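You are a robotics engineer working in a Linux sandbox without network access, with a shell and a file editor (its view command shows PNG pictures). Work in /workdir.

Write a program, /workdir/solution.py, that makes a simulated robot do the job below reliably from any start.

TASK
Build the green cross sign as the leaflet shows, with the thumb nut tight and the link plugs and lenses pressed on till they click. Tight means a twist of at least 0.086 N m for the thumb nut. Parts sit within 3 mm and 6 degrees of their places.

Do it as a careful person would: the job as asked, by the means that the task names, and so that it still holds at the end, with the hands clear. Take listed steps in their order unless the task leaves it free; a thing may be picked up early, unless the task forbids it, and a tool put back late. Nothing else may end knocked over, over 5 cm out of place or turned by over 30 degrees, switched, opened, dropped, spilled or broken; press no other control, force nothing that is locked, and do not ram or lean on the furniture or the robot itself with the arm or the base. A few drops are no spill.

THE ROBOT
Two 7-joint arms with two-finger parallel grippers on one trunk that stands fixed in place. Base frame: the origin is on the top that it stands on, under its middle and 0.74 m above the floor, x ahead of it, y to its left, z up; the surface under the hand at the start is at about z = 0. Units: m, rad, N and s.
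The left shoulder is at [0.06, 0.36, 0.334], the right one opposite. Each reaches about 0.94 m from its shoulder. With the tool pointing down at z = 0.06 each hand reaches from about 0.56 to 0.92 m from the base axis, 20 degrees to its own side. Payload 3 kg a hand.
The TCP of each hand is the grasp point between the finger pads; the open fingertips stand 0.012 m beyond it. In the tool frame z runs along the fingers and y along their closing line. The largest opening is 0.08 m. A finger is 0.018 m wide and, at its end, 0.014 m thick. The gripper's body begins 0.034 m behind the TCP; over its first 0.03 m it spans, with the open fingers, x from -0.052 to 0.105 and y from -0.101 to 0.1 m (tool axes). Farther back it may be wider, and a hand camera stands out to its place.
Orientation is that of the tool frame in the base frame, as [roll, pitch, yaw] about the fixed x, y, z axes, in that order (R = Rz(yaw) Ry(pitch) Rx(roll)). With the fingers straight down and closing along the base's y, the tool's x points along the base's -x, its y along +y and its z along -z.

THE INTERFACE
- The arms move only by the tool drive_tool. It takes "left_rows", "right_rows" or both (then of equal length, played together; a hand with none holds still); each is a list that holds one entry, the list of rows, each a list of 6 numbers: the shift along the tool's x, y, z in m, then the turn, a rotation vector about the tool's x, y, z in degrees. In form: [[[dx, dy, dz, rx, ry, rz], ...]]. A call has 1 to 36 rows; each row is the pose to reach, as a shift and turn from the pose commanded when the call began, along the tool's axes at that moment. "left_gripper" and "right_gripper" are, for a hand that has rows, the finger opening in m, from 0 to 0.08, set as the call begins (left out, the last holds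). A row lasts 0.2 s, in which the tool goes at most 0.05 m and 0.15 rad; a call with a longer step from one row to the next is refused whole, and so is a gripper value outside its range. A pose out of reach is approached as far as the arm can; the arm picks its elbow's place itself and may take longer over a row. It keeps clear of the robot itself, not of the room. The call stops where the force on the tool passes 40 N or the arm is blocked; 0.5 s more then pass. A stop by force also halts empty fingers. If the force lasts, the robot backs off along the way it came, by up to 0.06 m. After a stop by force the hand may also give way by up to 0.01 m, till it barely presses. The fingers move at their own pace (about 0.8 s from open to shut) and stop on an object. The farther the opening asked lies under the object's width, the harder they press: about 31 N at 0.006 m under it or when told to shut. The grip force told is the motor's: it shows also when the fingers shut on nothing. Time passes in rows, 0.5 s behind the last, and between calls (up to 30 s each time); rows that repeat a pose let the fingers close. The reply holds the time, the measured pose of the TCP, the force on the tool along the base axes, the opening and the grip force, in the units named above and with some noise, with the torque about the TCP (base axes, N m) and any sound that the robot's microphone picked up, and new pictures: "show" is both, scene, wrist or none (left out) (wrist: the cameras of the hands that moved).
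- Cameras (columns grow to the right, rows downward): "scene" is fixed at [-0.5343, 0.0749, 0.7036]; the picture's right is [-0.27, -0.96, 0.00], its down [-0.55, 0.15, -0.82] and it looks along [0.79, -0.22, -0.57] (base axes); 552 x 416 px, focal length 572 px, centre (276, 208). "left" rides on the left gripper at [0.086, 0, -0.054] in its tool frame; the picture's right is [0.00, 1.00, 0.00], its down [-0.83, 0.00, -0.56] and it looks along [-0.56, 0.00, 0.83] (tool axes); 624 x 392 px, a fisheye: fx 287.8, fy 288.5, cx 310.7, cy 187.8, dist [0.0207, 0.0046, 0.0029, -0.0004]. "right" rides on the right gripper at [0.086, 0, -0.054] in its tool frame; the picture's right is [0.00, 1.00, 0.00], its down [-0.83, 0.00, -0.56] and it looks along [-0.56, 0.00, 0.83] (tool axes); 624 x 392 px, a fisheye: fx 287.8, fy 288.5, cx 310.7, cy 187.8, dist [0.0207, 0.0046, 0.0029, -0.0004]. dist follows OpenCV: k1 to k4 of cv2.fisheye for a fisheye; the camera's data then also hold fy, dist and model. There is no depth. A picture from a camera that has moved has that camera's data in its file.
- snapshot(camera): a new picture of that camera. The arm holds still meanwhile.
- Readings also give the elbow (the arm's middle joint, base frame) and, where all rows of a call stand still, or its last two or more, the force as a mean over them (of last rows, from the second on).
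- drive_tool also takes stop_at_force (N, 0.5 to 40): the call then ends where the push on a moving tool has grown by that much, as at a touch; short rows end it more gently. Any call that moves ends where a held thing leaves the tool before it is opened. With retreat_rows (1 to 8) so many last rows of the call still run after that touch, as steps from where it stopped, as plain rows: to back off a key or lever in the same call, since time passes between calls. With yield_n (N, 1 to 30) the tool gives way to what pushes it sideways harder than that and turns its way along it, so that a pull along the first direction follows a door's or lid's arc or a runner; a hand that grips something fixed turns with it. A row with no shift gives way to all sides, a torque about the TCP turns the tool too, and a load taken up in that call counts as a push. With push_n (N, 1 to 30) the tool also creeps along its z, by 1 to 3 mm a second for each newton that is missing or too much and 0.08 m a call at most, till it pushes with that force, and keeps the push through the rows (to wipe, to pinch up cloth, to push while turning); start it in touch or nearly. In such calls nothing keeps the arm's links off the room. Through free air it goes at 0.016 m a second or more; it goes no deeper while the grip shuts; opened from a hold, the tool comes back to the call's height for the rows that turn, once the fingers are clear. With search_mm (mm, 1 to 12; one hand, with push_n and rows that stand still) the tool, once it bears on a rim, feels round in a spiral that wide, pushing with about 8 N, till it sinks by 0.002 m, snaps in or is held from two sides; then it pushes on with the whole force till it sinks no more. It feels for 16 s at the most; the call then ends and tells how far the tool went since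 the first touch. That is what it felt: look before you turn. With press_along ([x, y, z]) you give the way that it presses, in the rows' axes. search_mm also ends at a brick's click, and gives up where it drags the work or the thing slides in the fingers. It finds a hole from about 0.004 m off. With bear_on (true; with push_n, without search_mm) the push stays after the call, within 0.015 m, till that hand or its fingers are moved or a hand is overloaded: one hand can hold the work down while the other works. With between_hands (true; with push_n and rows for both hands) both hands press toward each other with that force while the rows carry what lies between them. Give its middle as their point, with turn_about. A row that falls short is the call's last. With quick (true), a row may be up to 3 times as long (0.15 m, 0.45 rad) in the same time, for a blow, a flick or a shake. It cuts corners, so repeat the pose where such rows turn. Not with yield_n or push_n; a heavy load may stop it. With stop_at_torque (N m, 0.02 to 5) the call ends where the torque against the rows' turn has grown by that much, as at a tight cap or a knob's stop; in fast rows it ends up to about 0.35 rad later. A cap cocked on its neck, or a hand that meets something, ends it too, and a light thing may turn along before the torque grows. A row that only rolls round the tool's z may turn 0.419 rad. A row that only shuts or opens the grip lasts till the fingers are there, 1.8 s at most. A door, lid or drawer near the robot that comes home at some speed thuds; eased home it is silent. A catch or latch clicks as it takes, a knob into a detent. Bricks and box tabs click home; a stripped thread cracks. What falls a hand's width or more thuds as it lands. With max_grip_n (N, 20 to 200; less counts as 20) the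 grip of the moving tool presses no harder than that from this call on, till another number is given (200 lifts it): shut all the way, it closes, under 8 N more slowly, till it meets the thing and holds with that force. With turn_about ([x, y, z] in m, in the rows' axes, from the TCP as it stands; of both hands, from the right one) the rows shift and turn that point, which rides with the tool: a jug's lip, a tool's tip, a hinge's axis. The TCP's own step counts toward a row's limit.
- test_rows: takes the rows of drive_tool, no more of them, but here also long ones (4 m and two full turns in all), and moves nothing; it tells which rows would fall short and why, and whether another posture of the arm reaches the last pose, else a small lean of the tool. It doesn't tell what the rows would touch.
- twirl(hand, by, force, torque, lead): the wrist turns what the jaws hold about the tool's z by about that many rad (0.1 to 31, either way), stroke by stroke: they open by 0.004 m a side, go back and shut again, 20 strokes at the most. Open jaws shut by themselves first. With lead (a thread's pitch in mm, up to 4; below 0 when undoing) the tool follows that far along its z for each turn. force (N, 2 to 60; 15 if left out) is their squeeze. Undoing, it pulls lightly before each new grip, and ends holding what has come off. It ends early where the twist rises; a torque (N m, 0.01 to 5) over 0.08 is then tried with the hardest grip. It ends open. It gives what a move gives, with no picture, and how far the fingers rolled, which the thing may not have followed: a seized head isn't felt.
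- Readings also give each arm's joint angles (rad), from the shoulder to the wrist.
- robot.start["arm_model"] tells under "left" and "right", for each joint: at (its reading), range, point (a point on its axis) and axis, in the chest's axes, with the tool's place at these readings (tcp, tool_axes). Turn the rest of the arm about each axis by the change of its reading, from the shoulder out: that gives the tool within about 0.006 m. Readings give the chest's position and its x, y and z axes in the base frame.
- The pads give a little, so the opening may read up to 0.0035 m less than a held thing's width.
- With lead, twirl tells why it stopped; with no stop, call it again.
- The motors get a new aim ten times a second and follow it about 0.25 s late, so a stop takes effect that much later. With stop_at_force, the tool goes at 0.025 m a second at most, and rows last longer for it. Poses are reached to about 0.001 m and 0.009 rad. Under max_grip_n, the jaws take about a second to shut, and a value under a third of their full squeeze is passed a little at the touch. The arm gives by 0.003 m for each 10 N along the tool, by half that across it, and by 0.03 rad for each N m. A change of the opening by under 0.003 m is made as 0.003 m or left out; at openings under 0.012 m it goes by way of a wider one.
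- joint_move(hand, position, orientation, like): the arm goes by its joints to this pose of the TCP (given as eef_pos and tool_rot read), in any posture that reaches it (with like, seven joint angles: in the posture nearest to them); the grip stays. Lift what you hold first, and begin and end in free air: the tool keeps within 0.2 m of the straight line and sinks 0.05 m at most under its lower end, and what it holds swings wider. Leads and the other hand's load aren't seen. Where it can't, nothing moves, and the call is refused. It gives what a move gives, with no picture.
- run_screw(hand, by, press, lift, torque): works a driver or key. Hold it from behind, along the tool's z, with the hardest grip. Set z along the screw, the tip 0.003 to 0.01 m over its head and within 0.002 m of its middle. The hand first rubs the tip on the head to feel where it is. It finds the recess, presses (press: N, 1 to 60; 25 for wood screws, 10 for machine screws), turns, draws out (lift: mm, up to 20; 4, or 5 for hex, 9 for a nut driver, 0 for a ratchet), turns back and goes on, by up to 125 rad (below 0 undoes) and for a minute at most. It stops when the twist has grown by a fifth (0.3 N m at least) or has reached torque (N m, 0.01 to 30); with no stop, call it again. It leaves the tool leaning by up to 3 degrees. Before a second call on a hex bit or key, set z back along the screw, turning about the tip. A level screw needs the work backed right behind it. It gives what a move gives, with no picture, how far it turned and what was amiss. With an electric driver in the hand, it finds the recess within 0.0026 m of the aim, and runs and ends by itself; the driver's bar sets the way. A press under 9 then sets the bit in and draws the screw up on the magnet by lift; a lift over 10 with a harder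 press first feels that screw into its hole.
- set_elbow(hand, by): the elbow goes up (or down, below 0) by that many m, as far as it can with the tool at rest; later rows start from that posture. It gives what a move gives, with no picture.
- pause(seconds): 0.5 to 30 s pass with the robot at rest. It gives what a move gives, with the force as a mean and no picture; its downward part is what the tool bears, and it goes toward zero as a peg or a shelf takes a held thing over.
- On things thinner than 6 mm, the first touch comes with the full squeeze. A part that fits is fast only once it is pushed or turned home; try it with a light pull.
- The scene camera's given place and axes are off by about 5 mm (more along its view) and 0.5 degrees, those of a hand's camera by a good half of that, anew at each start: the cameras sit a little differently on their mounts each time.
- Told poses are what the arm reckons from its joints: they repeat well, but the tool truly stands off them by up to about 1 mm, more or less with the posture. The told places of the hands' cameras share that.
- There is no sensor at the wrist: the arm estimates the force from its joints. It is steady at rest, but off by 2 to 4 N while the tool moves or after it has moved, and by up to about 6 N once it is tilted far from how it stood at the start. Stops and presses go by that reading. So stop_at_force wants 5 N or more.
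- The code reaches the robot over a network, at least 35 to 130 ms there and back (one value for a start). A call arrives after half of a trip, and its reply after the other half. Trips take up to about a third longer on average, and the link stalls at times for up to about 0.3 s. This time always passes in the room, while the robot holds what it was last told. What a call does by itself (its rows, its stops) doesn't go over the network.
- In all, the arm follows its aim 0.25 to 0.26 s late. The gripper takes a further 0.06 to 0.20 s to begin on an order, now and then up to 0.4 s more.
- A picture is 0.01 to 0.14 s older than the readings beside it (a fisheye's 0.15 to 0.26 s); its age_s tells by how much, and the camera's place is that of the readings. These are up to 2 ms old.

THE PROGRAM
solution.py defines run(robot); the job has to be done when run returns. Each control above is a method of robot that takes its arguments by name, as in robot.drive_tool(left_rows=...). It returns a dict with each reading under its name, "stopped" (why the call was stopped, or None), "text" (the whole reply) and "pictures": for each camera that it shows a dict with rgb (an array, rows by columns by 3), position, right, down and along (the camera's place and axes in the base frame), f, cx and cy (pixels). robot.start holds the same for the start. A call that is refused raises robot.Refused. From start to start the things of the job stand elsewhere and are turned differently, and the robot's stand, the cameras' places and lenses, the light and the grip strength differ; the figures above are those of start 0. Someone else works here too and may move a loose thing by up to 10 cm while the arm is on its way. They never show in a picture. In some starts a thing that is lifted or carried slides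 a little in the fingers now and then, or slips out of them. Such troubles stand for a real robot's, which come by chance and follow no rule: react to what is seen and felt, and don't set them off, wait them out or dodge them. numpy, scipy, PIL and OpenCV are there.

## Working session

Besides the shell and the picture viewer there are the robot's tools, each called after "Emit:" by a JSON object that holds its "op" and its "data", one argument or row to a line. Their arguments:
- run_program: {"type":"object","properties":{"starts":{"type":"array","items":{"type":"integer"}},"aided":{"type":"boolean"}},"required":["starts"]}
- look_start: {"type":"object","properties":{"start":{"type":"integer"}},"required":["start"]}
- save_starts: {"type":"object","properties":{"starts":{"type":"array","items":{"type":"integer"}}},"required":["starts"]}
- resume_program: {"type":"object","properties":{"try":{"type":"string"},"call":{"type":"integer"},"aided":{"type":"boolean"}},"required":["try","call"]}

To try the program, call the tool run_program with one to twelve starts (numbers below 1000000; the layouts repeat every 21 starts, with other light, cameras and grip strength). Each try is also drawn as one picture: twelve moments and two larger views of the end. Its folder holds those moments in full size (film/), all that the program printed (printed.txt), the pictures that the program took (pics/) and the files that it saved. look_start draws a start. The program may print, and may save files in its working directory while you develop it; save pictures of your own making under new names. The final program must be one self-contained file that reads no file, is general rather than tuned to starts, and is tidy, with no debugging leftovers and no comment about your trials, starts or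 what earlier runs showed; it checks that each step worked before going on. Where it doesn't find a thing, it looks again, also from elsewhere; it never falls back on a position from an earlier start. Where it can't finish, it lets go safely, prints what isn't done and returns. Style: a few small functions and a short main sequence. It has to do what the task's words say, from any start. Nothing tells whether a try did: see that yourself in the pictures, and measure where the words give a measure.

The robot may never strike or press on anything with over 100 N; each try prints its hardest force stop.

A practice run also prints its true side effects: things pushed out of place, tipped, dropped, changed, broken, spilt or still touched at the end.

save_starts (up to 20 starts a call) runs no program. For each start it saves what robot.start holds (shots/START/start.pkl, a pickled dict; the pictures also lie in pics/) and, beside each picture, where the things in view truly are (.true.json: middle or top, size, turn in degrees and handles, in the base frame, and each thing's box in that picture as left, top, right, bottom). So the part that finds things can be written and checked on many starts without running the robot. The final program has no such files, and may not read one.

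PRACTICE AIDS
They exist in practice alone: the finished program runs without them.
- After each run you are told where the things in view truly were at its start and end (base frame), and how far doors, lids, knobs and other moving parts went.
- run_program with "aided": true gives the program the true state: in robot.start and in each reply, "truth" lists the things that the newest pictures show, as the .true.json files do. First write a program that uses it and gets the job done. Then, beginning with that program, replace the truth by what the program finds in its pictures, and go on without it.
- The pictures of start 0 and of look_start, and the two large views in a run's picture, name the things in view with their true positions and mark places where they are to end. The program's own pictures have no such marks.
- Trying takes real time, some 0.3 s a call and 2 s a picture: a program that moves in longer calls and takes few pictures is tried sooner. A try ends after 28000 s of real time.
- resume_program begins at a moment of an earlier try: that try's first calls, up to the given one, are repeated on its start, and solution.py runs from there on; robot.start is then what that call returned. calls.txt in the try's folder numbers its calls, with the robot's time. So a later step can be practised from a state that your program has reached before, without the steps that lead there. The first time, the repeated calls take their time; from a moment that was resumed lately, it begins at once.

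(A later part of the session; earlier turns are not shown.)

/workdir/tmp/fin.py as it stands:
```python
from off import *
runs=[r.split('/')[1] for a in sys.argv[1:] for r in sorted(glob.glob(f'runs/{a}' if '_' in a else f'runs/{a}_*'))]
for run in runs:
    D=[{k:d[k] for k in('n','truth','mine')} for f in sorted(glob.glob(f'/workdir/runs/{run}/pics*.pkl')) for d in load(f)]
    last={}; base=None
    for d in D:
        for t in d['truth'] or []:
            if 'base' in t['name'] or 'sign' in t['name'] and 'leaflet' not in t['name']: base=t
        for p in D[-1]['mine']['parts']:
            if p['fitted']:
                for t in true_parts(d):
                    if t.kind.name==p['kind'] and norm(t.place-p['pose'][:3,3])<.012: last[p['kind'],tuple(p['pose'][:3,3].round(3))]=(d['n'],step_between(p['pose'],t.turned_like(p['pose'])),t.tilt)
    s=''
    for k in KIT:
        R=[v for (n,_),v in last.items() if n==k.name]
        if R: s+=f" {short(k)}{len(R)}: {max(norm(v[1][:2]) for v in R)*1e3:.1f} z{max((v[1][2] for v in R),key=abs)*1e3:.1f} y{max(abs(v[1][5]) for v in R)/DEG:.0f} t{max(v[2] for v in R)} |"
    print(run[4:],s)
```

Emit:
{"op": "run_program", "data": {
  "starts": [52,53,54,55,56,57,58,59,60,61],
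  "aided": true
}}

```text
start 52: the program ran to its end; ended at 1664 s after 970 calls; force stops 0; side effects: none; picture: runs/031_start52/film.png
truly, at the start (base frame, m): driver block middle [0.1, -0.116, 0.006], turned 52.0 degrees; light module middle [0.176, -0.026, 0.006], turned -54.0 degrees; light module middle [0.279, 0.052, 0.006], turned -73.0 degrees; light module middle [0.249, -0.015, 0.006], turned -45.0 degrees; light module middle [0.136, -0.164, 0.006], turned 49.0 degrees; thumb nut middle [0.145, -0.293, 0.007], turned -169.0 degrees; square lens middle [0.437, -0.337, 0.021], turned 41.0 degrees; link plug middle [0.224, 0.206, 0.006], turned -2.0 degrees; long lens middle [0.284, -0.383, 0.021], turned -53.0 degrees; link plug middle [0.404, 0.205, 0.006], turned -11.0 degrees; long lens middle [0.526, -0.378, 0.021], turned 30.0 degrees; link plug middle [0.164, -0.092, 0.006], turned 138.0 degrees; long lens middle [0.532, -0.252, 0.021], turned 47.0 degrees; link plug middle [0.157, 0.211, 0.006], turned 47.0 degrees; long lens middle [0.611, -0.298, 0.021], turned 57.0 degrees; sign leaflet middle [0.569, 0.002, 0.133], turned -43.0 degrees
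truly, at the end (base frame, m): square lens middle [0.358, -0.173, 0.038], turned 45.0 degrees; long lens middle [0.408, -0.222, 0.038], turned -45.0 degrees; long lens middle [0.308, -0.222, 0.038], turned -135.0 degrees; long lens middle [0.408, -0.123, 0.038], turned 45.0 degrees; long lens middle [0.308, -0.123, 0.038], turned 135.0 degrees

start 53: the program ran to its end; ended at 1535 s after 849 calls; force stops 0; side effects: none; picture: runs/031_start53/film.png
truly, at the start (base frame, m): driver block middle [0.181, -0.118, 0.006], turned -141.0 degrees; light module middle [0.239, 0.206, 0.006], turned -55.0 degrees; light module middle [0.191, -0.265, 0.006], turned 68.0 degrees; light module middle [0.279, -0.014, 0.006], turned 28.0 degrees; light module middle [0.269, 0.055, 0.006], turned 51.0 degrees; thumb nut middle [0.145, -0.192, 0.007], turned 174.0 degrees; square lens middle [0.391, -0.491, 0.021], turned 148.0 degrees; link plug middle [0.287, 0.138, 0.006], turned 172.0 degrees; long lens middle [0.504, -0.298, 0.021], turned 58.0 degrees; link plug middle [0.425, -0.032, 0.006], turned -45.0 degrees; long lens middle [0.254, -0.344, 0.021], turned 24.0 degrees; link plug middle [0.183, -0.033, 0.006], turned 55.0 degrees; long lens middle [0.317, -0.438, 0.021], turned 42.0 degrees; link plug middle [0.099, 0.144, 0.006], turned -77.0 degrees; long lens middle [0.634, -0.256, 0.021], turned 44.0 degrees; sign leaflet middle [0.551, 0.021, 0.133], turned -45.0 degrees
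truly, at the end (base frame, m): square lens middle [0.358, -0.173, 0.038], turned -45.0 degrees; long lens middle [0.408, -0.123, 0.038], turned 45.0 degrees; long lens middle [0.308, -0.123, 0.038], turned 135.0 degrees; long lens middle [0.308, -0.222, 0.038], turned -135.0 degrees; long lens middle [0.408, -0.222, 0.038], turned -45.0 degrees

start 54: the program ran to its end; ended at 1369 s after 784 calls; force stops 0; side effects: none; picture: runs/031_start54/film.png
truly, at the start (base frame, m): driver block middle [0.054, -0.092, 0.006], turned 137.0 degrees; light module middle [0.154, -0.078, 0.006], turned -65.0 degrees; light module middle [0.273, 0.216, 0.006], turned -136.0 degrees; light module middle [0.222, -0.016, 0.006], turned 146.0 degrees; light module middle [0.328, 0.062, 0.006], turned -50.0 degrees; square lens middle [0.529, -0.346, 0.021], turned 96.0 degrees; link plug middle [0.158, 0.203, 0.006], turned 88.0 degrees; long lens middle [0.256, -0.347, 0.021], turned -61.0 degrees; link plug middle [0.063, 0.099, 0.006], turned -116.0 degrees; long lens middle [0.429, -0.399, 0.021], turned 118.0 degrees; link plug middle [0.089, 0.198, 0.006], turned 142.0 degrees; long lens middle [0.561, -0.216, 0.021], turned 36.0 degrees; link plug middle [0.272, 0.025, 0.006], turned -140.0 degrees; long lens middle [0.708, -0.256, 0.021], turned -105.0 degrees; sign leaflet middle [0.551, 0.021, 0.133], turned -45.0 degrees; side panel middle [0.61, -0.418, 0.046], turned -135.0 degrees
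truly, at the end (base frame, m): square lens middle [0.358, -0.173, 0.038], turned 135.0 degrees; long lens middle [0.308, -0.222, 0.038], turned -135.0 degrees; long lens middle [0.408, -0.123, 0.038], turned 46.0 degrees; long lens middle [0.308, -0.123, 0.038], turned 135.0 degrees; long lens middle [0.408, -0.222, 0.038], turned -45.0 degrees

start 55: the program ran to its end; ended at 1801 s after 1064 calls; force stops 0; side effects: none; picture: runs/031_start55/film.png
truly, at the start (base frame, m): driver block middle [0.171, -0.106, 0.006], turned -41.0 degrees; light module middle [0.267, -0.002, 0.006], turned 134.0 degrees; light module middle [0.18, -0.307, 0.006], turned -126.0 degrees; light module middle [0.257, 0.189, 0.006], turned -65.0 degrees; light module middle [0.329, 0.159, 0.006], turned -127.0 degrees; thumb nut middle [0.188, 0.175, 0.007], turned 136.0 degrees; square lens middle [0.302, -0.499, 0.021], turned 72.0 degrees; link plug middle [0.181, -0.004, 0.006], turned -137.0 degrees; long lens middle [0.491, -0.293, 0.021], turned 131.0 degrees; link plug middle [0.327, 0.049, 0.006], turned -141.0 degrees; long lens middle [0.554, -0.376, 0.021], turned 34.0 degrees; link plug middle [0.239, -0.074, 0.006], turned -104.0 degrees; long lens middle [0.574, -0.236, 0.021], turned 62.0 degrees; link plug middle [0.133, -0.187, 0.006], turned 75.0 degrees; long lens middle [0.633, -0.298, 0.021], turned 46.0 degrees; sign leaflet middle [0.551, 0.021, 0.133], turned -45.0 degrees
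truly, at the end (base frame, m): square lens middle [0.358, -0.173, 0.038], turned -135.0 degrees; long lens middle [0.408, -0.123, 0.038], turned 45.0 degrees; long lens middle [0.308, -0.222, 0.038], turned -135.0 degrees; long lens middle [0.408, -0.222, 0.038], turned -45.0 degrees; long lens middle [0.308, -0.123, 0.038], turned 135.0 degrees

start 56: the program ran to its end; ended at 1931 s after 1072 calls; force stops 1, the hardest at 40 N; side effects: none; picture: runs/031_start56/film.png
truly, at the start (base frame, m): driver block middle [0.163, -0.122, 0.006], turned -51.0 degrees; light module middle [0.177, -0.048, 0.006], turned -58.0 degrees; light module middle [0.153, -0.244, 0.006], turned 100.0 degrees; light module middle [0.249, 0.174, 0.006], turned -77.0 degrees; light module middle [0.271, 0.081, 0.006], turned -122.0 degrees; thumb nut middle [0.273, -0.322, 0.007], turned -83.0 degrees; square lens middle [0.445, -0.376, 0.021], turned -53.0 degrees; link plug middle [0.043, -0.075, 0.006], turned -180.0 degrees; long lens middle [0.219, -0.399, 0.021], turned -164.0 degrees; link plug middle [0.305, -0.005, 0.006], turned 79.0 degrees; long lens middle [0.739, -0.268, 0.021], turned 140.0 degrees; long lens middle [0.515, -0.269, 0.021], turned 36.0 degrees; link plug middle [0.225, 0.003, 0.006], turned 74.0 degrees; long lens middle [0.577, -0.346, 0.021], turned 46.0 degrees; sign leaflet middle [0.525, 0.046, 0.133], turned -46.0 degrees; side panel middle [0.61, -0.418, 0.046], turned -135.0 degrees
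truly, at the end (base frame, m): light module middle [0.309, -0.123, 0.028], turned 136.0 degrees; square lens middle [0.358, -0.173, 0.038], turned -45.0 degrees; long lens middle [0.408, -0.222, 0.038], turned -45.0 degrees; long lens middle [0.308, -0.222, 0.038], turned -135.0 degrees; long lens middle [0.408, -0.123, 0.038], turned 45.0 degrees; long lens middle [0.308, -0.123, 0.038], turned 135.0 degrees

start 57: the program ran to its end; ended at 546 s after 267 calls; force stops 0; side effects: sg module1 is still touched; picture: runs/031_start57/film.png
truly, at the start (base frame, m): driver block middle [0.078, -0.202, 0.006], turned -98.0 degrees; light module middle [0.31, 0.071, 0.006], turned -24.0 degrees; light module middle [0.179, -0.28, 0.006], turned 36.0 degrees; light module middle [0.227, -0.013, 0.006], turned -56.0 degrees; light module middle [0.279, 0.168, 0.006], turned -50.0 degrees; thumb nut middle [0.236, 0.147, 0.007], turned -67.0 degrees; square lens middle [0.445, -0.457, 0.021], turned -120.0 degrees; link plug middle [0.148, -0.037, 0.006], turned -105.0 degrees; long lens middle [0.285, -0.338, 0.021], turned 141.0 degrees; link plug middle [0.359, 0.185, 0.006], turned -171.0 degrees; long lens middle [0.54, -0.362, 0.021], turned 36.0 degrees; link plug middle [0.208, -0.081, 0.006], turned 1.0 degrees; long lens middle [0.588, -0.243, 0.021], turned 38.0 degrees; link plug middle [0.207, 0.115, 0.014], turned -44.0 degrees; long lens middle [0.735, -0.224, 0.021], turned -47.0 degrees; sign leaflet middle [0.551, 0.021, 0.133], turned -45.0 degrees
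truly, at the end (base frame, m): driver block middle [0.358, -0.173, 0.028], turned 45.0 degrees; light module middle [0.308, -0.123, 0.028], turned 135.0 degrees; light module middle [0.189, -0.279, 0.061], turned 58.0 degrees; light module middle [0.407, -0.123, 0.028], turned 45.0 degrees; light module middle [0.407, -0.222, 0.028], turned -45.0 degrees; thumb nut middle [0.358, -0.173, 0.041], turned -80.0 degrees; square lens middle [0.445, -0.457, 0.021], turned -120.0 degrees; long lens middle [0.285, -0.338, 0.021], turned 141.0 degrees; long lens middle [0.54, -0.362, 0.021], turned 36.0 degrees; long lens middle [0.588, -0.243, 0.021], turned 38.0 degrees; long lens middle [0.735, -0.224, 0.021], turned -47.0 degrees; sign leaflet middle [0.551, 0.021, 0.133], turned -45.0 degrees; side panel middle [0.61, -0.418, 0.046], turned -135.0 degrees
Stopped because there is no place for the light module. Not fitted: light module (1), link plug (4), square lens (1), long lens (4).

start 58: the program ran to its end; ended at 1257 s after 735 calls; force stops 0; side effects: none; picture: runs/031_start58/film.png
truly, at the start (base frame, m): driver block middle [0.118, -0.243, 0.006], turned -167.0 degrees; light module middle [0.146, 0.169, 0.006], turned 83.0 degrees; light module middle [0.279, 0.002, 0.006], turned 41.0 degrees; light module middle [0.028, -0.094, 0.006], turned -47.0 degrees; light module middle [0.293, 0.153, 0.006], turned -58.0 degrees; thumb nut middle [0.158, -0.194, 0.007], turned 168.0 degrees; square lens middle [0.454, -0.334, 0.021], turned 131.0 degrees; link plug middle [0.137, -0.094, 0.006], turned -128.0 degrees; long lens middle [0.211, -0.344, 0.021], turned 111.0 degrees; long lens middle [0.39, -0.427, 0.021],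 turned -160.0 degrees; link plug middle [0.03, 0.104, 0.006], turned 4.0 degrees; long lens middle [0.553, -0.296, 0.021], turned 65.0 degrees; link plug middle [0.203, -0.082, 0.006], turned 127.0 degrees; long lens middle [0.698, -0.257, 0.021], turned 112.0 degrees; sign leaflet middle [0.551, 0.021, 0.133], turned -45.0 degrees; label clip middle [0.543, -0.567, 0.014], turned -45.0 degrees
truly, at the end (base frame, m): square lens middle [0.358, -0.173, 0.038], turned 135.0 degrees; link plug middle [0.378, -0.152, 0.036], turned 45.0 degrees; long lens middle [0.308, -0.222, 0.038], turned -135.0 degrees; long lens middle [0.408, -0.222, 0.038], turned -45.0 degrees; long lens middle [0.408, -0.123, 0.038], turned 45.0 degrees; long lens middle [0.308, -0.123, 0.038], turned 135.0 degrees

start 59: the program ran to its end; ended at 1412 s after 831 calls; force stops 0; side effects: none; picture: runs/031_start59/film.png
truly, at the start (base frame, m): driver block middle [0.067, -0.182, 0.006], turned -2.0 degrees; light module middle [0.209, -0.074, 0.006], turned -57.0 degrees; light module middle [0.232, -0.024, 0.006], turned -43.0 degrees; light module middle [0.332, 0.042, 0.006], turned -17.0 degrees; light module middle [0.206, 0.229, 0.006], turned 23.0 degrees; thumb nut middle [0.042, -0.131, 0.007], turned -137.0 degrees; square lens middle [0.257, -0.34, 0.021], turned 120.0 degrees; link plug middle [0.215, -0.24, 0.006], turned -48.0 degrees; long lens middle [0.467, -0.321, 0.021], turned 43.0 degrees; link plug middle [0.142, -0.226, 0.006], turned -113.0 degrees; long lens middle [0.375, -0.417, 0.021], turned 55.0 degrees; link plug middle [0.252, 0.153, 0.006], turned 42.0 degrees; long lens middle [0.553, -0.228, 0.021], turned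 41.0 degrees; link plug middle [0.105, 0.201, 0.006], turned -43.0 degrees; long lens middle [0.751, -0.202, 0.021], turned -123.0 degrees; sign leaflet middle [0.545, 0.04, 0.133], turned -45.0 degrees
truly, at the end (base frame, m): square lens middle [0.358, -0.173, 0.038], turned -45.0 degrees; long lens middle [0.408, -0.123, 0.038], turned 45.0 degrees; long lens middle [0.308, -0.222, 0.038], turned -135.0 degrees; long lens middle [0.308, -0.123, 0.038], turned 135.0 degrees; long lens middle [0.408, -0.222, 0.038], turned -45.0 degrees

start 60: the program ran to its end; ended at 1845 s after 1069 calls; force stops 0; side effects: none; picture: runs/031_start60/film.png
truly, at the start (base frame, m): driver block middle [0.189, -0.044, 0.006], turned 96.0 degrees; light module middle [0.068, -0.135, 0.006], turned -44.0 degrees; light module middle [0.387, -0.045, 0.006], turned -160.0 degrees; light module middle [0.52, 0.022, 0.006], turned -166.0 degrees; light module middle [0.47, -0.065, 0.006], turned -90.0 degrees; thumb nut middle [0.301, -0.131, 0.007], turned -84.0 degrees; square lens middle [0.335, -0.53, 0.021], turned -86.0 degrees; link plug middle [0.396, -0.117, 0.006], turned 67.0 degrees; long lens middle [0.24, -0.483, 0.021], turned -1.0 degrees; link plug middle [0.127, -0.238, 0.006], turned -23.0 degrees; long lens middle [0.136, -0.507, 0.021], turned 123.0 degrees; link plug middle [0.411, 0.117, 0.006], turned -8.0 degrees; long lens middle [0.431, -0.449, 0.021], turned 14.0 degrees; link plug middle [0.287, -0.037, 0.006], turned -79.0 degrees; long lens middle [0.427, -0.547, 0.021], turned 180.0 degrees; side panel middle [0.336, -0.626, 0.046], turned -180.0 degrees
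truly, at the end (base frame, m): square lens middle [0.331, -0.275, 0.038], turned -90.0 degrees; long lens middle [0.331, -0.204, 0.038], turned 90.0 degrees; long lens middle [0.331, -0.345, 0.038], turned -90.0 degrees; long lens middle [0.402, -0.275, 0.038], turned 0.0 degrees; long lens middle [0.261, -0.275, 0.038], turned -180.0 degrees

start 61: the program ran to its end; ended at 1416 s after 834 calls; force stops 0; side effects: none; picture: runs/031_start61/film.png
truly, at the start (base frame, m): driver block middle [0.214, -0.323, 0.006], turned 169.0 degrees; light module middle [0.234, -0.073, 0.006], turned -150.0 degrees; light module middle [0.222, 0.229, 0.006], turned -14.0 degrees; light module middle [0.269, 0.048, 0.006], turned -51.0 degrees; light module middle [0.325, 0.066, 0.006], turned -46.0 degrees; thumb nut middle [0.119, -0.036, 0.007], turned -1.0 degrees; square lens middle [0.331, -0.408, 0.021], turned 98.0 degrees; link plug middle [0.158, -0.122, 0.006], turned 35.0 degrees; long lens middle [0.509, -0.356, 0.021], turned -49.0 degrees; link plug middle [0.166, -0.015, 0.006], turned -132.0 degrees; long lens middle [0.426, -0.496, 0.021], turned 80.0 degrees; link plug middle [0.215, 0.028, 0.006], turned 149.0 degrees; long lens middle [0.553, -0.241, 0.021], turned 71.0 degrees; link plug middle [0.067, 0.102, 0.006], turned 136.0 degrees; long lens middle [0.713, -0.253, 0.021], turned -119.0 degrees; sign leaflet middle [0.551, 0.021, 0.133], turned -45.0 degrees
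truly, at the end (base frame, m): square lens middle [0.358, -0.173, 0.038], turned -45.0 degrees; long lens middle [0.408, -0.123, 0.038], turned 45.0 degrees; long lens middle [0.308, -0.222, 0.038], turned -135.0 degrees; long lens middle [0.308, -0.123, 0.038], turned 135.0 degrees; long lens middle [0.408, -0.222, 0.038], turned -45.0 degrees
```

```bash
cd /workdir; python3 tmp/sm.py 031 | cut -c1-300; OMP_NUM_THREADS=1 python3 tmp/fin.py 031 | grep -E "t[3-9]|t1[0-9]|z-?[2-9]|y[4-9]"; python3 tmp/pl.py 031 | sed -E 's/ [0-9]+\([^)]*\)//g'
```

```text
== start52: 
  96!!no nut can be grasped where it lies 
  112!!there is less room round nut than it seemed L 
  258!!a mod slipped 276:found [284  54   6] [-0.  0.  1.]  0.75 L 
  348!!mod differs 
  376!!a mod slipped 392:found [ 408 -221   27] [0. 0. 1.]  0.85 513<thud > 
  515!!a plug slipped 530:found [176 -58   6] [ 0. -1.  0.]  0.75 548<thud > 
  550!!a plug slipped 568:found [247 -42   4] [ 0.  0. -1.]  0.77 629:pressed 0.28 True L 727:pressed 0.28 True L 818:plug searched [2.7 0 -2.3 -0.3 -0.3 0.1] 820:plug home [-3.1 1.1 0 0.5 -0.6 -0.4] 827:pressed 0.28 True L L L | refs 5 snaps 9
== start53: 70:dri short5 L L 302:mod short7 L 
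  477!!plug is not where it was 520:found [423 -36   6] [-0. -1. -0.]  0.60 L L L L L | refs 1 snaps 9
== start54: L 179:grip mod [0 0 9.2 0 -0.1 0] [0.9 0] 210:grip mod [-0.4 0 7.6 0 0.8 0] [0.77 0] 258:mod short8 L 322:mod short8 L L 
  670!!a squ slipped 689:found [ 442 -231   42] [0.5 0.  0.9]  0.53 718:squ short4 831:lon short4 L | refs 4 snaps 9
== start55: 196:mod short7 227:grip mod [0.5 0 -1.2 0 9.7 0] [0.68 0] 232:grip mod [-0.5 0 1.3 0 4.7 0] [0.72 0] L 
  258!!a mod slipped 272:found [ 333 -111   28] [-0.3 -0.   0.9]  0.93 
  285!!a mod slipped 301:found [ 333 -110   28] [-0.3 -0.   0.9]  0.88 
  325!!a mod slipped 340:found [314 -70  20] [ 0.  -0.2  1. ]  0.82 L 395:mod short8 L 550:grip plug [4.7 0 -2.7 0 1.6 0] [0.6 0] 558:laid 0.004 0 L L 
  840!!a squ slipped 882:found [ 341 -609   21] [-0. -0. -1.]  0.46 L L 
  982!!lon differs 
  992!!lon is not where it was 1006:found [ 491 -294   21] [-0.  0.  1.]  0.74 1033:lon short4 L 1169:grip lon [2.9 -0.4 1.4 -6.1 -4.2 16.6] [0.98 0] L | refs 5 snaps 9
== start56: 73:dri short22 
  90!!there is less room round nut than it seemed L L 460:pressed 0.28 True 
  477!!plug is not where it was 492:found [ 43 -71   6] [ 0. -1. -0.]  0.73 509:grip plug [-0.3 0 -1.1 0 0 0] [0.12 0] 516:grip plug [-3.0 0 2.9 0 0 0] [0.14 0] L 
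  528!!plug is not where it was 544:found [ 236 -169   18] [ 0. -1.  0.]  0.84 
  620!!plug is not where it was 635:found [309  -6   6] [ 0. -1.  0.]  0.79 
  651!!fingers met something on their way to plug 667:found [309  -6   6] [-0. -1.  0.]  0.73 
  679!!fingers met something on their way to plug 697:found [309  -6   6] [ 0. -1.  0.]  0.76 
  710!!fingers met something on their way to plug 730:found [309  -6   6] [-0. -1.  0.]  0.72 
  745!!fingers met something on their way to plug 760:found [309  -6   6] [ 0. -1.  0.]  0.78 L 913:lon short28 915:lon searched [5.6 5.6 -23.7 0 -0.3 -0.2] 
  919!!lon did not go into its seat 926:lon short29 928:lon searched [9.1 5.1 -24.8 0.2 -0.7 -1.4] 
  932!!lon did not go into its seat L 
  943!!lon did not sit in hand as it seemed to 958:found [206 -21  21] [-0.  0.  1.]  0.78 L 1051:grip lon [-5.8 0 2.6 0 0.1 0.1] [0.93 0] 
  1076!!a lon slipped 1103:found [ 234 -392   21] [0. 0. 1.]  0.76 L 1159:lon short4 1162<the force on the tool passed its limit at 40 N (the readings> 1189:grip lon [7.9 9.0 2.2 5.8 -3.8 -15.1] [1.0 0] L | refs 8 snaps 9
== start57: L L 310:grip mod [-2.2 -9.1 0.3 -7.2 -1.2 -19.3] [0.69 0] 
  311!!there is no place for mod 
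  312!!there is no place for mod 
  313!!there is no place for mod 
  314!!there is no place for mod 
  315!!there is no place for mod 
  316!!there is no place for mod 
  317!!there is no place for mod 
  318!!there is no place for mod 
  319!!there is no place for mod 
  320!!there is no place for mod 
  321!!there is no place for mod 
  322!!there is no place for mod 
  323!!there is no place for mod 
  324!!there is no place for mod 
  325!!there is no place for mod 
  326!!there is no place for mod | refs 0 snaps 0
== start58: L 244:mod short8 L L L 640:pressed 0.28 True L 
  817!!lon differs | refs 5 snaps 9
== start59: L 269:grip mod [0 0 4.8 0 0.6 0] [0.78 0] L 364:plug home [0.5 0.9 -2.1 0 0.3 0.5] L L 
  583!!plug is not where it was 606:found [255 150   6] [ 0. -1.  0.]  0.73 L 737:grip squ [1.9 0 5.5 0 0.6 0] [0.83 0] L L | refs 4 snaps 9
== start60: 63:dri short5 
  170!!a mod slipped 205:found [ 296 -108    6] [ 0.  0. -1.]  0.92 260:mod short8 L 
  322!!a mod slipped 343:found [ 260 -275   27] [ 0. -0.  1.]  0.93 L 424:mod short8 571:pressed 0.28 True L 
  679!!plug is not where it was 697:found [ 124 -242    6] [ 0.  -1.  -0.1]  0.68 722:grip plug [2.6 0 -3.0 0 3.3 0] [0.68 0] 730:laid 0.005 0 
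  744!!plug is not where it was 779:found [ 419 -186   18] [ 0. -1.  0.]  0.52 L 903<thud > 
  905!!a squ slipped 921:found [ 394 -159   33] [-0. -0.  1.]  0.73 944:squ short5 
  1017!!a lon slipped 1033:found [261 -71  21] [-0. -0.  1.]  0.62 1054:grip lon [1.1 0 0 -0.3 -0.2 179.9] [0.85 0] L L | refs 16 snaps 9
== start61: L L 198:mod short8 L L 
  432!!plug differs L 527:pressed 0.28 True L L L 860:lon home [1.1 -0.1 2.2 0 -0.4 0] L | refs 2 snaps 9
start52  dri1: 0.7 z-0.0 y0 t0 | nut1: 0.7 z-0.0 y0 t0 | mod4: 0.8 z-0.0 y1 t0 | plug4: 0.6 z0.5 y1 t2 | squ1: 0.7 z-0.0 y0 t0 | lon3: 0.6 z-0.0 y0 t0 |
start53  dri1: 0.7 z-0.0 y0 t0 | nut1: 0.3 z-0.0 y2 t0 | mod4: 0.7 z-0.0 y0 t0 | plug4: 1.3 z0.5 y0 t2 | squ1: 0.3 z-0.0 y0 t0 | lon3: 0.7 z-0.0 y0 t0 |
start54  dri1: 1.5 z-0.0 y0 t0 | nut1: 0.6 z-0.0 y0 t0 | mod4: 1.5 z-0.0 y1 t0 | plug4: 2.0 z0.5 y1 t2 | squ1: 0.6 z-0.0 y0 t0 | lon3: 0.7 z-0.0 y1 t0 |
start55  dri1: 0.4 z-0.0 y0 t0 | nut1: 0.4 z-0.0 y1 t0 | mod4: 1.1 z-0.0 y0 t0 | plug4: 1.1 z0.5 y0 t0 | squ1: 0.4 z-0.0 y0 t0 | lon3: 0.6 z-0.0 y0 t0 |
start56  dri1: 0.8 z-0.0 y0 t0 | nut1: 0.3 z-0.0 y2 t0 | mod4: 1.2 z-0.0 y1 t0 | plug4: 0.7 z0.5 y0 t0 | squ1: 0.3 z-0.0 y0 t0 | lon3: 0.7 z-0.0 y0 t0 |
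start57  dri1: 0.7 z0.0 y0 t0 | nut1: 0.7 z0.0 y0 t0 | mod3: 0.6 z0.0 y0 t0 |
start58  dri1: 0.6 z-0.0 y0 t0 | nut1: 0.4 z-0.0 y1 t0 | mod4: 1.0 z-0.0 y0 t0 | plug4: 1.2 z0.5 y0 t1 | squ1: 0.4 z-0.0 y0 t0 | lon3: 0.5 z-0.0 y0 t0 |
start59  dri1: 0.9 z-0.0 y0 t0 | nut1: 0.9 z-0.0 y2 t0 | mod4: 0.9 z-0.0 y0 t0 | plug4: 1.2 z0.5 y0 t2 | squ1: 0.9 z-0.0 y0 t0 | lon3: 0.9 z-0.0 y0 t0 |
start60  dri1: 0.7 z0.0 y1 t0 | nut1: 0.7 z0.0 y1 t0 | mod4: 2.0 z0.0 y0 t0 | plug4: 1.7 z0.5 y0 t1 | squ1: 0.7 z0.0 y0 t0 | lon3: 1.2 z0.0 y0 t0 |
start61  dri1: 1.1 z-0.0 y0 t0 | nut1: 1.1 z-0.0 y2 t0 | mod4: 1.1 z-0.0 y1 t0 | plug4: 1.8 z0.5 y1 t2 | squ1: 1.1 z-0.0 y0 t0 | lon3: 1.1 z-0.0 y0 t0 |
31/52 g*
31/53 s* | g*
31/54 s* | g* | g* | s*
31/55 g* | s* | s* | s*
31/56 g* | P1* | g* | g*
31/57 
31/58 g* | s* | g* | P1*
31/59 g* | g | g
31/60 g* | P1* | s* | g*
31/61 g*
```

```bash
cd /workdir && wc -l src/*.py && cat src/a_geom.py src/b_arm.py src/c_things.py
```

```text
  113 src/a_geom.py
  169 src/b_arm.py
  137 src/c_things.py
  213 src/d_vision.py
   42 src/dev.py
  230 src/e_bench.py
  146 src/f_cell.py
  232 src/g_plan.py
  425 src/h_skills.py
 1707 total
"""Builds the green cross sign: driver block, thumb nut, light modules, link plugs, lenses.

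Poses are 4 x 4 matrices in the base frame, lengths in m and angles in rad, unless a name says otherwise.
"""
import itertools
from contextlib import contextmanager, suppress
from dataclasses import dataclass, replace
from functools import cached_property

import cv2
import numpy as np
from scipy import ndimage
from scipy.sparse.csgraph import dijkstra
from scipy.spatial.distance import cdist
from scipy.spatial.transform import Rotation

MM = 0.001
DEG = np.pi / 180


class Setback(Exception):
    """A step did not work; it may be tried again."""


class Mishap(Setback):
    """A part has got away near this place, and may now lie any way up."""

    def __init__(self, message, kind, place):
        super().__init__(message)
        self.kind, self.place = kind, place


# ---------------------------------------------------------------- geometry

def shift(x=0.0, y=0.0, z=0.0):
    pose = np.eye(4)
    pose[:3, 3] = x, y, z
    return pose


def turn(axes, angles):
    pose = np.eye(4)
    pose[:3, :3] = Rotation.from_euler(axes, angles).as_matrix()
    return pose


def to_pose(step):
    """The pose of a shift and a rotation vector."""
    pose = shift(*step[:3])
    pose[:3, :3] = Rotation.from_rotvec(step[3:]).as_matrix()
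    return pose


def step_between(a, b):
    """The shift and rotation vector from pose a to pose b, in the axes of a."""
    relative = inv(a) @ b
    return np.r_[relative[:3, 3], Rotation.from_matrix(relative[:3, :3]).as_rotvec()]


def near(a, b, distance, angle):
    step = step_between(a, b)
    return norm(step[:3]) < distance and norm(step[3:]) < angle


def apply(pose, points):
    return points @ np.swapaxes(pose[..., :3, :3], -1, -2) + pose[..., None, :3, 3]


def norm(vectors):
    return np.sqrt(np.einsum("...i,...i", vectors, vectors))


def unit(vectors):
    return vectors / (norm(vectors)[..., None] + 1e-12)


def line(a, b, stride=0.03):
    """Evenly spaced poses after a, up to b."""
    step = step_between(a, b)
    count = int(max(norm(step[:3]) / stride, norm(step[3:]) / 0.12)) + 1
    return [a @ to_pose(step * i / count) for i in range(1, count + 1)]


def rod(a, b, radius):
    """Balls (x, y, z, radius) that fill a capsule."""
    a, b = np.array(a, float), np.array(b, float)
    count = int(np.ceil(norm(b - a) / radius * 1.2)) + 1
    return np.c_[np.linspace(a, b, count), np.full(count, radius)]


def moved(pose, balls):
    centres = apply(pose, balls[:, :3])
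    return np.concatenate([centres, np.broadcast_to(balls[:, 3:], centres.shape[:-1] + (1,))], -1)


def gap_to_balls(balls, others):
    batches = np.array_split(balls.reshape(-1, 4), balls.size // 4000 + 1)
    gaps = [(cdist(batch[:, :3], others[:, :3]) - others[:, 3]).min(1) - batch[:, 3] for batch in batches]
    return np.concatenate(gaps).reshape(balls.shape[:-1])


def outside_by(beyond):
    """The signed distance from a shape, given how far a point lies beyond each pair of its faces."""
    return norm(np.maximum(beyond, 0)) + np.minimum(beyond.max(-1), 0)


def gap_to_box(balls, box):
    pose, size = box
    return outside_by(abs(apply(inv(pose), balls[..., :3])) - np.asarray(size) / 2) - balls[..., 3]


inv = np.linalg.inv
DOWN = turn("y", np.pi)


# ---------------------------------------------------------------- the robot

MAST = np.vstack([rod((0, 0, 0.015), (0, 0, 0.03), 0.05), rod((-0.15, -0.05, 0.72), (-0.15, 0.05, 0.72), 0.07),
                  *[rod((-0.006, y, 0.1), (-0.138, y, 0.7), 0.026) for y in (-0.012, 0.012)],
                  *[rod((-0.08, y, 0.098), (0.058, y, 0.098), 0.018) for y in (-0.015, 0.015)]])
PALM = np.vstack([rod((0, -0.072, -0.069), (0, 0.072, -0.069), 0.033),
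                  *[rod((x, -0.087, -0.048), (x, 0.087, -0.048), 0.015) for x in (-0.006, 0.006)],
                  rod((0, -0.065, -0.125), (0, 0.065, -0.125), 0.026),
                  rod((-0.033, 0, -0.07), (-0.033, 0, -0.06), 0.024),
                  rod((0.04, 0, -0.085), (0.093, 0, -0.069), 0.021)])
FINGER = np.vstack([*[rod((-0.006, y, z), (0.006, y, z), 0.0035) for y in (0.0035, 0.011) for z in (0.0085, 0.003, -0.003)],
                    *[rod((-0.005, y, z), (0.005, y, z), 0.0065) for y, z in ((0.009, -0.009), (0.015, -0.016), (0.021, -0.023), (0.021, -0.031))],
                    list(itertools.product((-0.008, 0.008), (0.001, 0.013), (0.011, 0.003), [0.001]))])


def hand_balls(opening, kind=None, grip=None):
    """The hand, and with a kind also the part that it holds; the grip is that part's pose in the tool frame."""
    finger = FINGER + [0, opening / 2, 0, 0]
    balls = [PALM, finger, finger * [1, -1, 1, 1]]
    if kind:
        x, y, _ = kind.size / 2 - (radius := kind.size[2] / 2) * 0.8
        balls += [moved(grip, rod((-x, side, 0), (x, side, 0), radius)) for side in (-y, y)]
    return np.vstack(balls)


class Arm:
    """One arm: its kinematics, its latest readings and its controls."""

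    def __init__(self, robot, side):
        self.robot, self.side = robot, side
        model, chest = robot.start["arm_model"][side], np.array(robot.start["chest position"])
        self.zero, self.limits = np.array(model["at"]), np.array(model["range"])
        self.points, self.axes = model["point"] + chest, unit(np.array(model["axis"]))
        self.tool = shift(*(model["tcp"] + chest))
        self.tool[:3, :3] = Rotation.from_matrix(np.transpose(model["tool_axes"])).as_matrix()
        self.shapes = self.link_shapes()
        self.mount, self.part, self.grip, self.clicked = np.eye(4), None, None, False
        self.read(robot.start)
        self.aim = self.pose

    def link_shapes(self):
        """Balls for the foot and the six links before the hand, in the posture of the arm model."""
        shoulder, _, upper, elbow, wrist, _, flange = self.points
        up, rise, out = np.array([0, 0, 1.0]), unit(upper - shoulder), self.tool[:3, 2]
        fore = self.axes[4] * np.sign(self.axes[4] @ (wrist - elbow))
        a2, a4, a6 = self.axes[1::2]
        rods = [[(shoulder - 0.32 * up, shoulder - 0.32 * up - [0.08, 0, 0], 0.075),
                 *[(shoulder - [0, side * 0.078, 0.33], shoulder - [0.13, side * 0.055, 0.33], 0.019) for side in (-1, 1)],
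                 (shoulder - 0.26 * up, shoulder - 0.27 * up - [0.06, 0, 0], 0.069),
                 (shoulder - 0.22 * up, shoulder - 0.14 * up, 0.06)],
                [(shoulder - 0.1 * up - 0.03 * a2, shoulder - 0.07 * a2, 0.06),
                 (shoulder - 0.03 * a2, shoulder + 0.03 * a2, 0.06)],
                [(shoulder + 0.07 * a2, shoulder + 0.1 * rise + 0.03 * a2, 0.06),
                 (shoulder + 0.14 * rise, shoulder + 0.23 * rise, 0.06)],
                [(upper - 0.06 * rise + 0.02 * a4, elbow + 0.06 * a4, 0.055),
                 (elbow - 0.02 * a4, elbow + 0.02 * a4, 0.055)],
                [(elbow - 0.06 * a4, wrist - 0.3 * fore - 0.01 * a4, 0.055),
                 (wrist - 0.27 * fore, wrist - 0.21 * fore, 0.056)],
                [(wrist - 0.2 * fore - 0.03 * a6, wrist - 0.13 * fore - 0.08 * a6, 0.04),
                 (wrist - 0.1 * fore - 0.085 * a6, wrist - 0.09 * a6, 0.037), (wrist - 0.08 * a6, wrist, 0.05)],
                [(flange - 0.035 * out, flange - 0.15 * out, 0.048)]]
        return [np.vstack([rod(*r) for r in link]) for link in rods]

    def links(self, postures):
        """How the foot and each link have moved from the arm model, for each posture."""
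        turns = Rotation.from_rotvec(((postures - self.zero)[..., None] * self.axes).reshape(-1, 3))
        turns = turns.as_matrix().reshape(-1, 7, 3, 3)
        frames = np.tile(np.eye(4), (len(turns), 8, 1, 1))
        frames[:, 1:, :3, :3] = turns
        frames[:, 1:, :3, 3] = self.points - (turns @ self.points[..., None])[..., 0]
        for i in range(1, 8):
            frames[:, i] = frames[:, i - 1] @ frames[:, i]
        return frames

    def balls(self, postures, hand=None):
        """For the foot, each link and the hand: its balls in each posture."""
        frames = self.links(postures)
        hand = hand_balls(self.width, self.part and self.part.kind, self.grip) if hand is None else hand
        return [moved(frames[:, i], shape) for i, shape in enumerate(self.shapes + [moved(self.tool, hand)])]

    def jacobian(self, postures):
        frames = self.links(postures)
        tool = frames[:, 7] @ self.tool
        axes = (frames[:, 1:, :3, :3] @ self.axes[..., None])[..., 0]
        points = (frames[:, 1:, :3, :3] @ self.points[..., None])[..., 0] + frames[:, 1:, :3, 3]
        return tool, np.concatenate([np.cross(axes, tool[:, None, :3, 3] - points), 0.3 * axes], 2)

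    def solve(self, pose, postures):
        """The postures next to the given ones that put the tool at the pose, and which of them get there."""
        for attempt in range(25):
            tool, slopes = self.jacobian(postures)
            twist = Rotation.from_matrix(pose[..., :3, :3] @ np.swapaxes(tool[:, :3, :3], 1, 2)).as_rotvec()
            error = np.c_[pose[..., :3, 3] - tool[:, :3, 3], 0.3 * twist]
            if abs(error).max() < 1e-4 or attempt > 12 and (norm(error) < 1e-4).sum() > 5:
                break
            damped = np.swapaxes(slopes, 1, 2) @ slopes + 1e-4 * np.eye(6)
            change = (slopes @ np.linalg.solve(damped, error[..., None]))[..., 0]
            change /= np.maximum(1, abs(change).max(1, keepdims=True) / 0.4)
            postures = np.clip(postures + change, *self.limits.T)
        return postures, norm(error) < 0.5 * MM

    def seeds(self, pose):
        """Postures of many kinds from which to solve for the pose."""
        way = pose[:3, 3] - 0.2 * pose[:3, 2] - self.points[0]
        bearing = np.arctan2(way[1], way[0]) * self.axes[0, 2]
        return np.array([[bearing + swing, 0.4, -swing, 2.3, roll, 0.7, spin] for swing in (-1.3, -0.6, 0, 0.6, 1.3)
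                         for roll in (-1.5, 0, 1.5) for spin in (-2.7, -0.8, 1.1)])

    def read(self, reply):
        self.pose = shift(*reply[f"{self.side}_eef_pos"]) @ turn("xyz", reply[f"{self.side}_tool_rot"])
        self.posture = np.array(reply[f"{self.side}_joint angles"])
        self.width = reply[f"{self.side}_width"]
        self.clicked |= any(sound in str(reply.get("heard")) for sound in ("snap", "click"))
        return reply

    def rows(self, poses):
        rows = [step_between(self.aim, pose) / [1, 1, 1, DEG, DEG, DEG] for pose in poses]
        return {f"{self.side}_rows": [np.array(rows).tolist()]}

    def drive(self, poses, opening=None, **options):
        if opening is not None:
            options[f"{self.side}_gripper"] = float(np.clip(opening, 0, 0.08))
        reply = self.read(self.robot.drive_tool(**self.rows(poses), **options))
        on_course = norm(self.pose[:3, 3] - poses[-1][:3, 3]) < 2 * MM
        self.aim = poses[-1] if on_course and not reply["stopped"] and "push_n" not in options else self.pose
        self.check_load(reply)
        return reply

    def move(self, pose, stride=0.02):
        for _ in range(2):
            if self.drive(line(self.aim, pose, stride))["stopped"] or near(self.pose, pose, 3 * MM, 2 * DEG):
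                break
        if not near(self.pose, pose, 6 * MM, 3 * DEG):
            raise Setback(f"the {self.side} hand did not get to {pose[:3, 3].round(2)}")

    def set_fingers(self, opening):
        self.drive([self.aim], opening)

    def joint_move(self, pose, posture):
        """Tells whether the robot took the order."""
        with suppress(self.robot.Refused):
            angles = Rotation.from_matrix(pose[:3, :3]).as_euler("xyz")
            reply = self.read(self.robot.joint_move(hand=self.side, position=pose[:3, 3].tolist(),
                                                    orientation=angles.tolist(), like=posture.tolist()))
            self.aim = self.pose if reply["stopped"] else pose
            self.check_load(reply)
            return True

    def swing(self, start, goal):
        """Goes from one posture to another and tells if it got there.

        It goes in pieces that are nearly straight, since for a wide arc the robot picks a way of its own.
        """
        first, middle, pose = self.jacobian(np.linspace(start, goal, 3))[0]
        if norm((first + pose - 2 * middle)[:3, 3]) > 0.06 or not self.joint_move(pose, goal):
            if abs(goal - start).max() > 0.3:
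                return self.swing(start, (start + goal) / 2) and self.swing((start + goal) / 2, goal)
            poses = line(self.aim, pose, 0.02)
            if "fall short" not in self.robot.test_rows(**self.rows(poses))["text"]:
                self.drive(poses)
        return near(self.pose, pose, 6 * MM, 3 * DEG) and abs(self.posture - goal).max() < 0.4

    def check_load(self, reply):
        if self.part and (self.width < 8 * MM or "left the tool" in str(reply["stopped"])):
            lost, self.part = self.part, None
            self.set_fingers(self.width + 0.01)
            raise Mishap(f"a {lost.kind.name} slipped out of the fingers", lost.kind, self.pose[:3, 3])


# ---------------------------------------------------------------- the things

AFAR = 0.6
LATTICE = np.stack(np.meshgrid(*[np.linspace(-0.5, 0.5, 15)] * 3), -1).reshape(-1, 3)


def solid(size, centre=(0, 0, 0)):
    """The corners of a cuboid that is given in mm."""
    return np.unique(np.array(list(itertools.product((-0.5, 0.5), repeat=3))) * size + centre, axis=0) * MM


def rounded(size, radius):
    """Points round a cuboid with rounded edges that is given in mm."""
    ball = unit(np.array(list(itertools.product((-1, 0, 1), repeat=3)))) * radius * MM
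    return (solid(np.array(size) - 2 * radius)[:, None] + ball).reshape(-1, 3)


def disc(diameter, x, y, *heights):
    """Points round a level disc or an upright cylinder that is given in mm."""
    return np.array([(x + diameter / 2 * np.cos(a), y + diameter / 2 * np.sin(a), z)
                     for a in np.arange(16) * np.pi / 8 for z in heights]) * MM


def quarter_turns(count=4):
    return [turn("z", 2 * np.pi * i / count) for i in range(count)]


def fourfold(tint, points):
    return [(tint, apply(quarter, points)) for quarter in quarter_turns()]


def lens_body(length):
    return [("green", np.vstack([solid((length, 54, 39.5), (0, 0, -1.25)), solid((length - 5, 49, 0), (0, 0, 21))])),
            ("dark", solid((length - 4, 50, 0), (0, 0, -21))), (None, solid((length - 4, 50, 0), (0, 0, 18)))]


@dataclass(eq=False)
class Kind:
    """A kind of thing, about its middle: z is up and x points away from the stud once it is fitted."""
    name: str
    size: np.ndarray
    symmetry: int
    shapes: list

    @property
    def tint(self):
        """The tint of all its faces."""
        return self.shapes[0][0] or "grey"

    @property
    def mark(self):
        """The tint of its lit face."""
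        return self.shapes[0][0] or "white"

    @cached_property
    def body(self):
        """Points that fill the thing."""
        lattice = LATTICE[norm(LATTICE[:, :2]) < 0.51] if self is NUT else LATTICE
        return np.vstack([apply(box, lattice * size) for box, size in Part(self, np.eye(4)).boxes])


@dataclass(eq=False)
class Part:
    """A thing of the kit. Its lead is how many more votes it has for this way round than for any other."""
    kind: Kind
    pose: np.ndarray
    match: float = 1.0
    seen_from: float = AFAR
    lead: float = 0.0
    tumbled: bool = False
    fitted: bool = False
    misfits: int = 0

    @property
    def place(self):
        return self.pose[:3, 3]

    @property
    def credit(self):
        return 2 * self.fitted + self.tumbled + self.match

    @property
    def doubtful(self):
        """Whether a close picture leaves in doubt that it is there, or where its pins are."""
        return not self.tumbled and (self.match < 0.6 or self.kind is PLUG and self.lead < 12)

    @property
    def boxes(self):
        pins = [(self.pose @ shift(x, 0, -9.5 * MM), (4 * MM, 4 * MM, 9 * MM)) for x in (-14 * MM, 14 * MM)]
        return [(self.pose, self.kind.size)] + pins * (self.kind is PLUG)

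    def with_lead(self, lead):
        """A module is doubted unless its marks tell which way round it lies: much else is white and oblong."""
        return replace(self, lead=lead, match=self.match * (ramp(lead, -8, 8) if self.kind is MODULE else 1))

    def turned_like(self, model):
        """Of the poses in which the part looks the same, the one next to the model."""
        twins = [self.pose @ same for same in quarter_turns(self.kind.symmetry)]
        return min(twins, key=lambda twin: norm(step_between(model, twin)[3:]))

    def lies_at(self, pose):
        return near(self.turned_like(pose), pose, 8 * MM, 15 * DEG)


DRIVER = Kind("driver block", np.array([40, 40, 12]) * MM, 4,
              [("black", solid((40, 40, 12))), *fourfold("brass", disc(8.4, 14.5, 0, 6)),
               *[shape for z in (-6, 6) for shape in [(None, solid((40, 40, 0), (0, 0, z))), ("dark", disc(6.8, 0, 0, z)),
                                                      *fourfold("dark", disc(4.6, 13.5, 13.5, z))]]])
NUT = Kind("thumb nut", np.array([16, 16, 14]) * MM, 72,
           [("brass", disc(16, 0, 0, -7, 7)), *[("dark", disc(6.4, 0, 0, z)) for z in (-7, 7)]])
MODULE = Kind("light module", np.array([70, 26, 12]) * MM, 1,
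              [(None, solid((70, 26, 12))), *[(None, solid((70, 26, 0), (0, 0, z))) for z in (-6, 6)],
               ("red", disc(10.4, -28, 0, 6.3)), *[("dark", disc(5.6, x, 0, z)) for x in (-11, 27) for z in (-6, 6)],
               *[("yellow", disc(9, x, y, 6.3)) for x in (-0.5, 16.3) for y in (-6.2, 6.2)]])
PLUG = Kind("link plug", np.array([37, 12, 10]) * MM, 2,
            [("red", rounded((37, 12, 10), 0.8)),
             *[(None, np.vstack([disc(3.8, x, 0, -6, -11), disc(2, x, 0, -13.3)])) for x in (-14, 14)]])
SQUARE_LENS = Kind("square lens", np.array([54, 54, 42]) * MM, 4,
                   [*lens_body(54), *fourfold("gap", solid((0, 18, 31), (-27, 0, -5.5)))])
LONG_LENS = Kind("long lens", np.array([84, 54, 42]) * MM, 1, [*lens_body(84), ("gap", solid((0, 18, 31), (-42, 0, -5.5)))])
PLUG_BLOCK = Kind("plug block", np.array([52, 144, 12]) * MM, 2,
                  [("wood", solid((52, 144, 12))), *[("dark", disc(5.6, x, y, 6)) for x in (-14, 14) for y in (-54, -18, 18, 54)]])
BOARD = Kind("base", np.array([270, 270, 12]) * MM, 4,
             [("grey", solid((232, 62, 4), (0, 0, 8))), ("grey", solid((62, 232, 4), (0, 0, 8))),
              *fourfold("dark", disc(8, 114.5, 114.5, 6.3))])
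LEAFLET = Kind("leaflet", np.array([420, 4, 297]) * MM, 1, [("white", solid((420, 0, 297), (0, -2, 0)))])
RACK = Kind("rack of another kit", np.array([234, 58, 84]) * MM, 2, [("light", solid((226, 7, 0), (0, y, 42))) for y in (-22, 22)])
ON_ITS_STAND = shift(z=5 * MM) @ turn("x", -30 * DEG) @ shift(0, 2 * MM, 148.5 * MM)
KIT = {DRIVER: 1, NUT: 1, MODULE: 4, PLUG: 4, SQUARE_LENS: 1, LONG_LENS: 4}
NUT_PITCH, NUT_TWIST = 1 * MM, 0.13
CLICKING = PLUG, SQUARE_LENS, LONG_LENS
SEATS = {DRIVER: (0, 22), NUT: (0, 35), MODULE: (70.5, 22), PLUG: (29, 34), SQUARE_LENS: (0, 32), LONG_LENS: (70.5, 32)}
FLIPS_FROM_END_SIDE_BACK = {DRIVER: (1, 1, 2), NUT: (1, 1, 2), MODULE: (2, 1, 2), PLUG: (1, 0, 1),
                            SQUARE_LENS: (1, 1, 2), LONG_LENS: (1, 2, 2)}
CUBE_TURNS = [to_pose(np.r_[0, 0, 0, vector]).round() for vector in Rotation.create_group("O").as_rotvec()]
```

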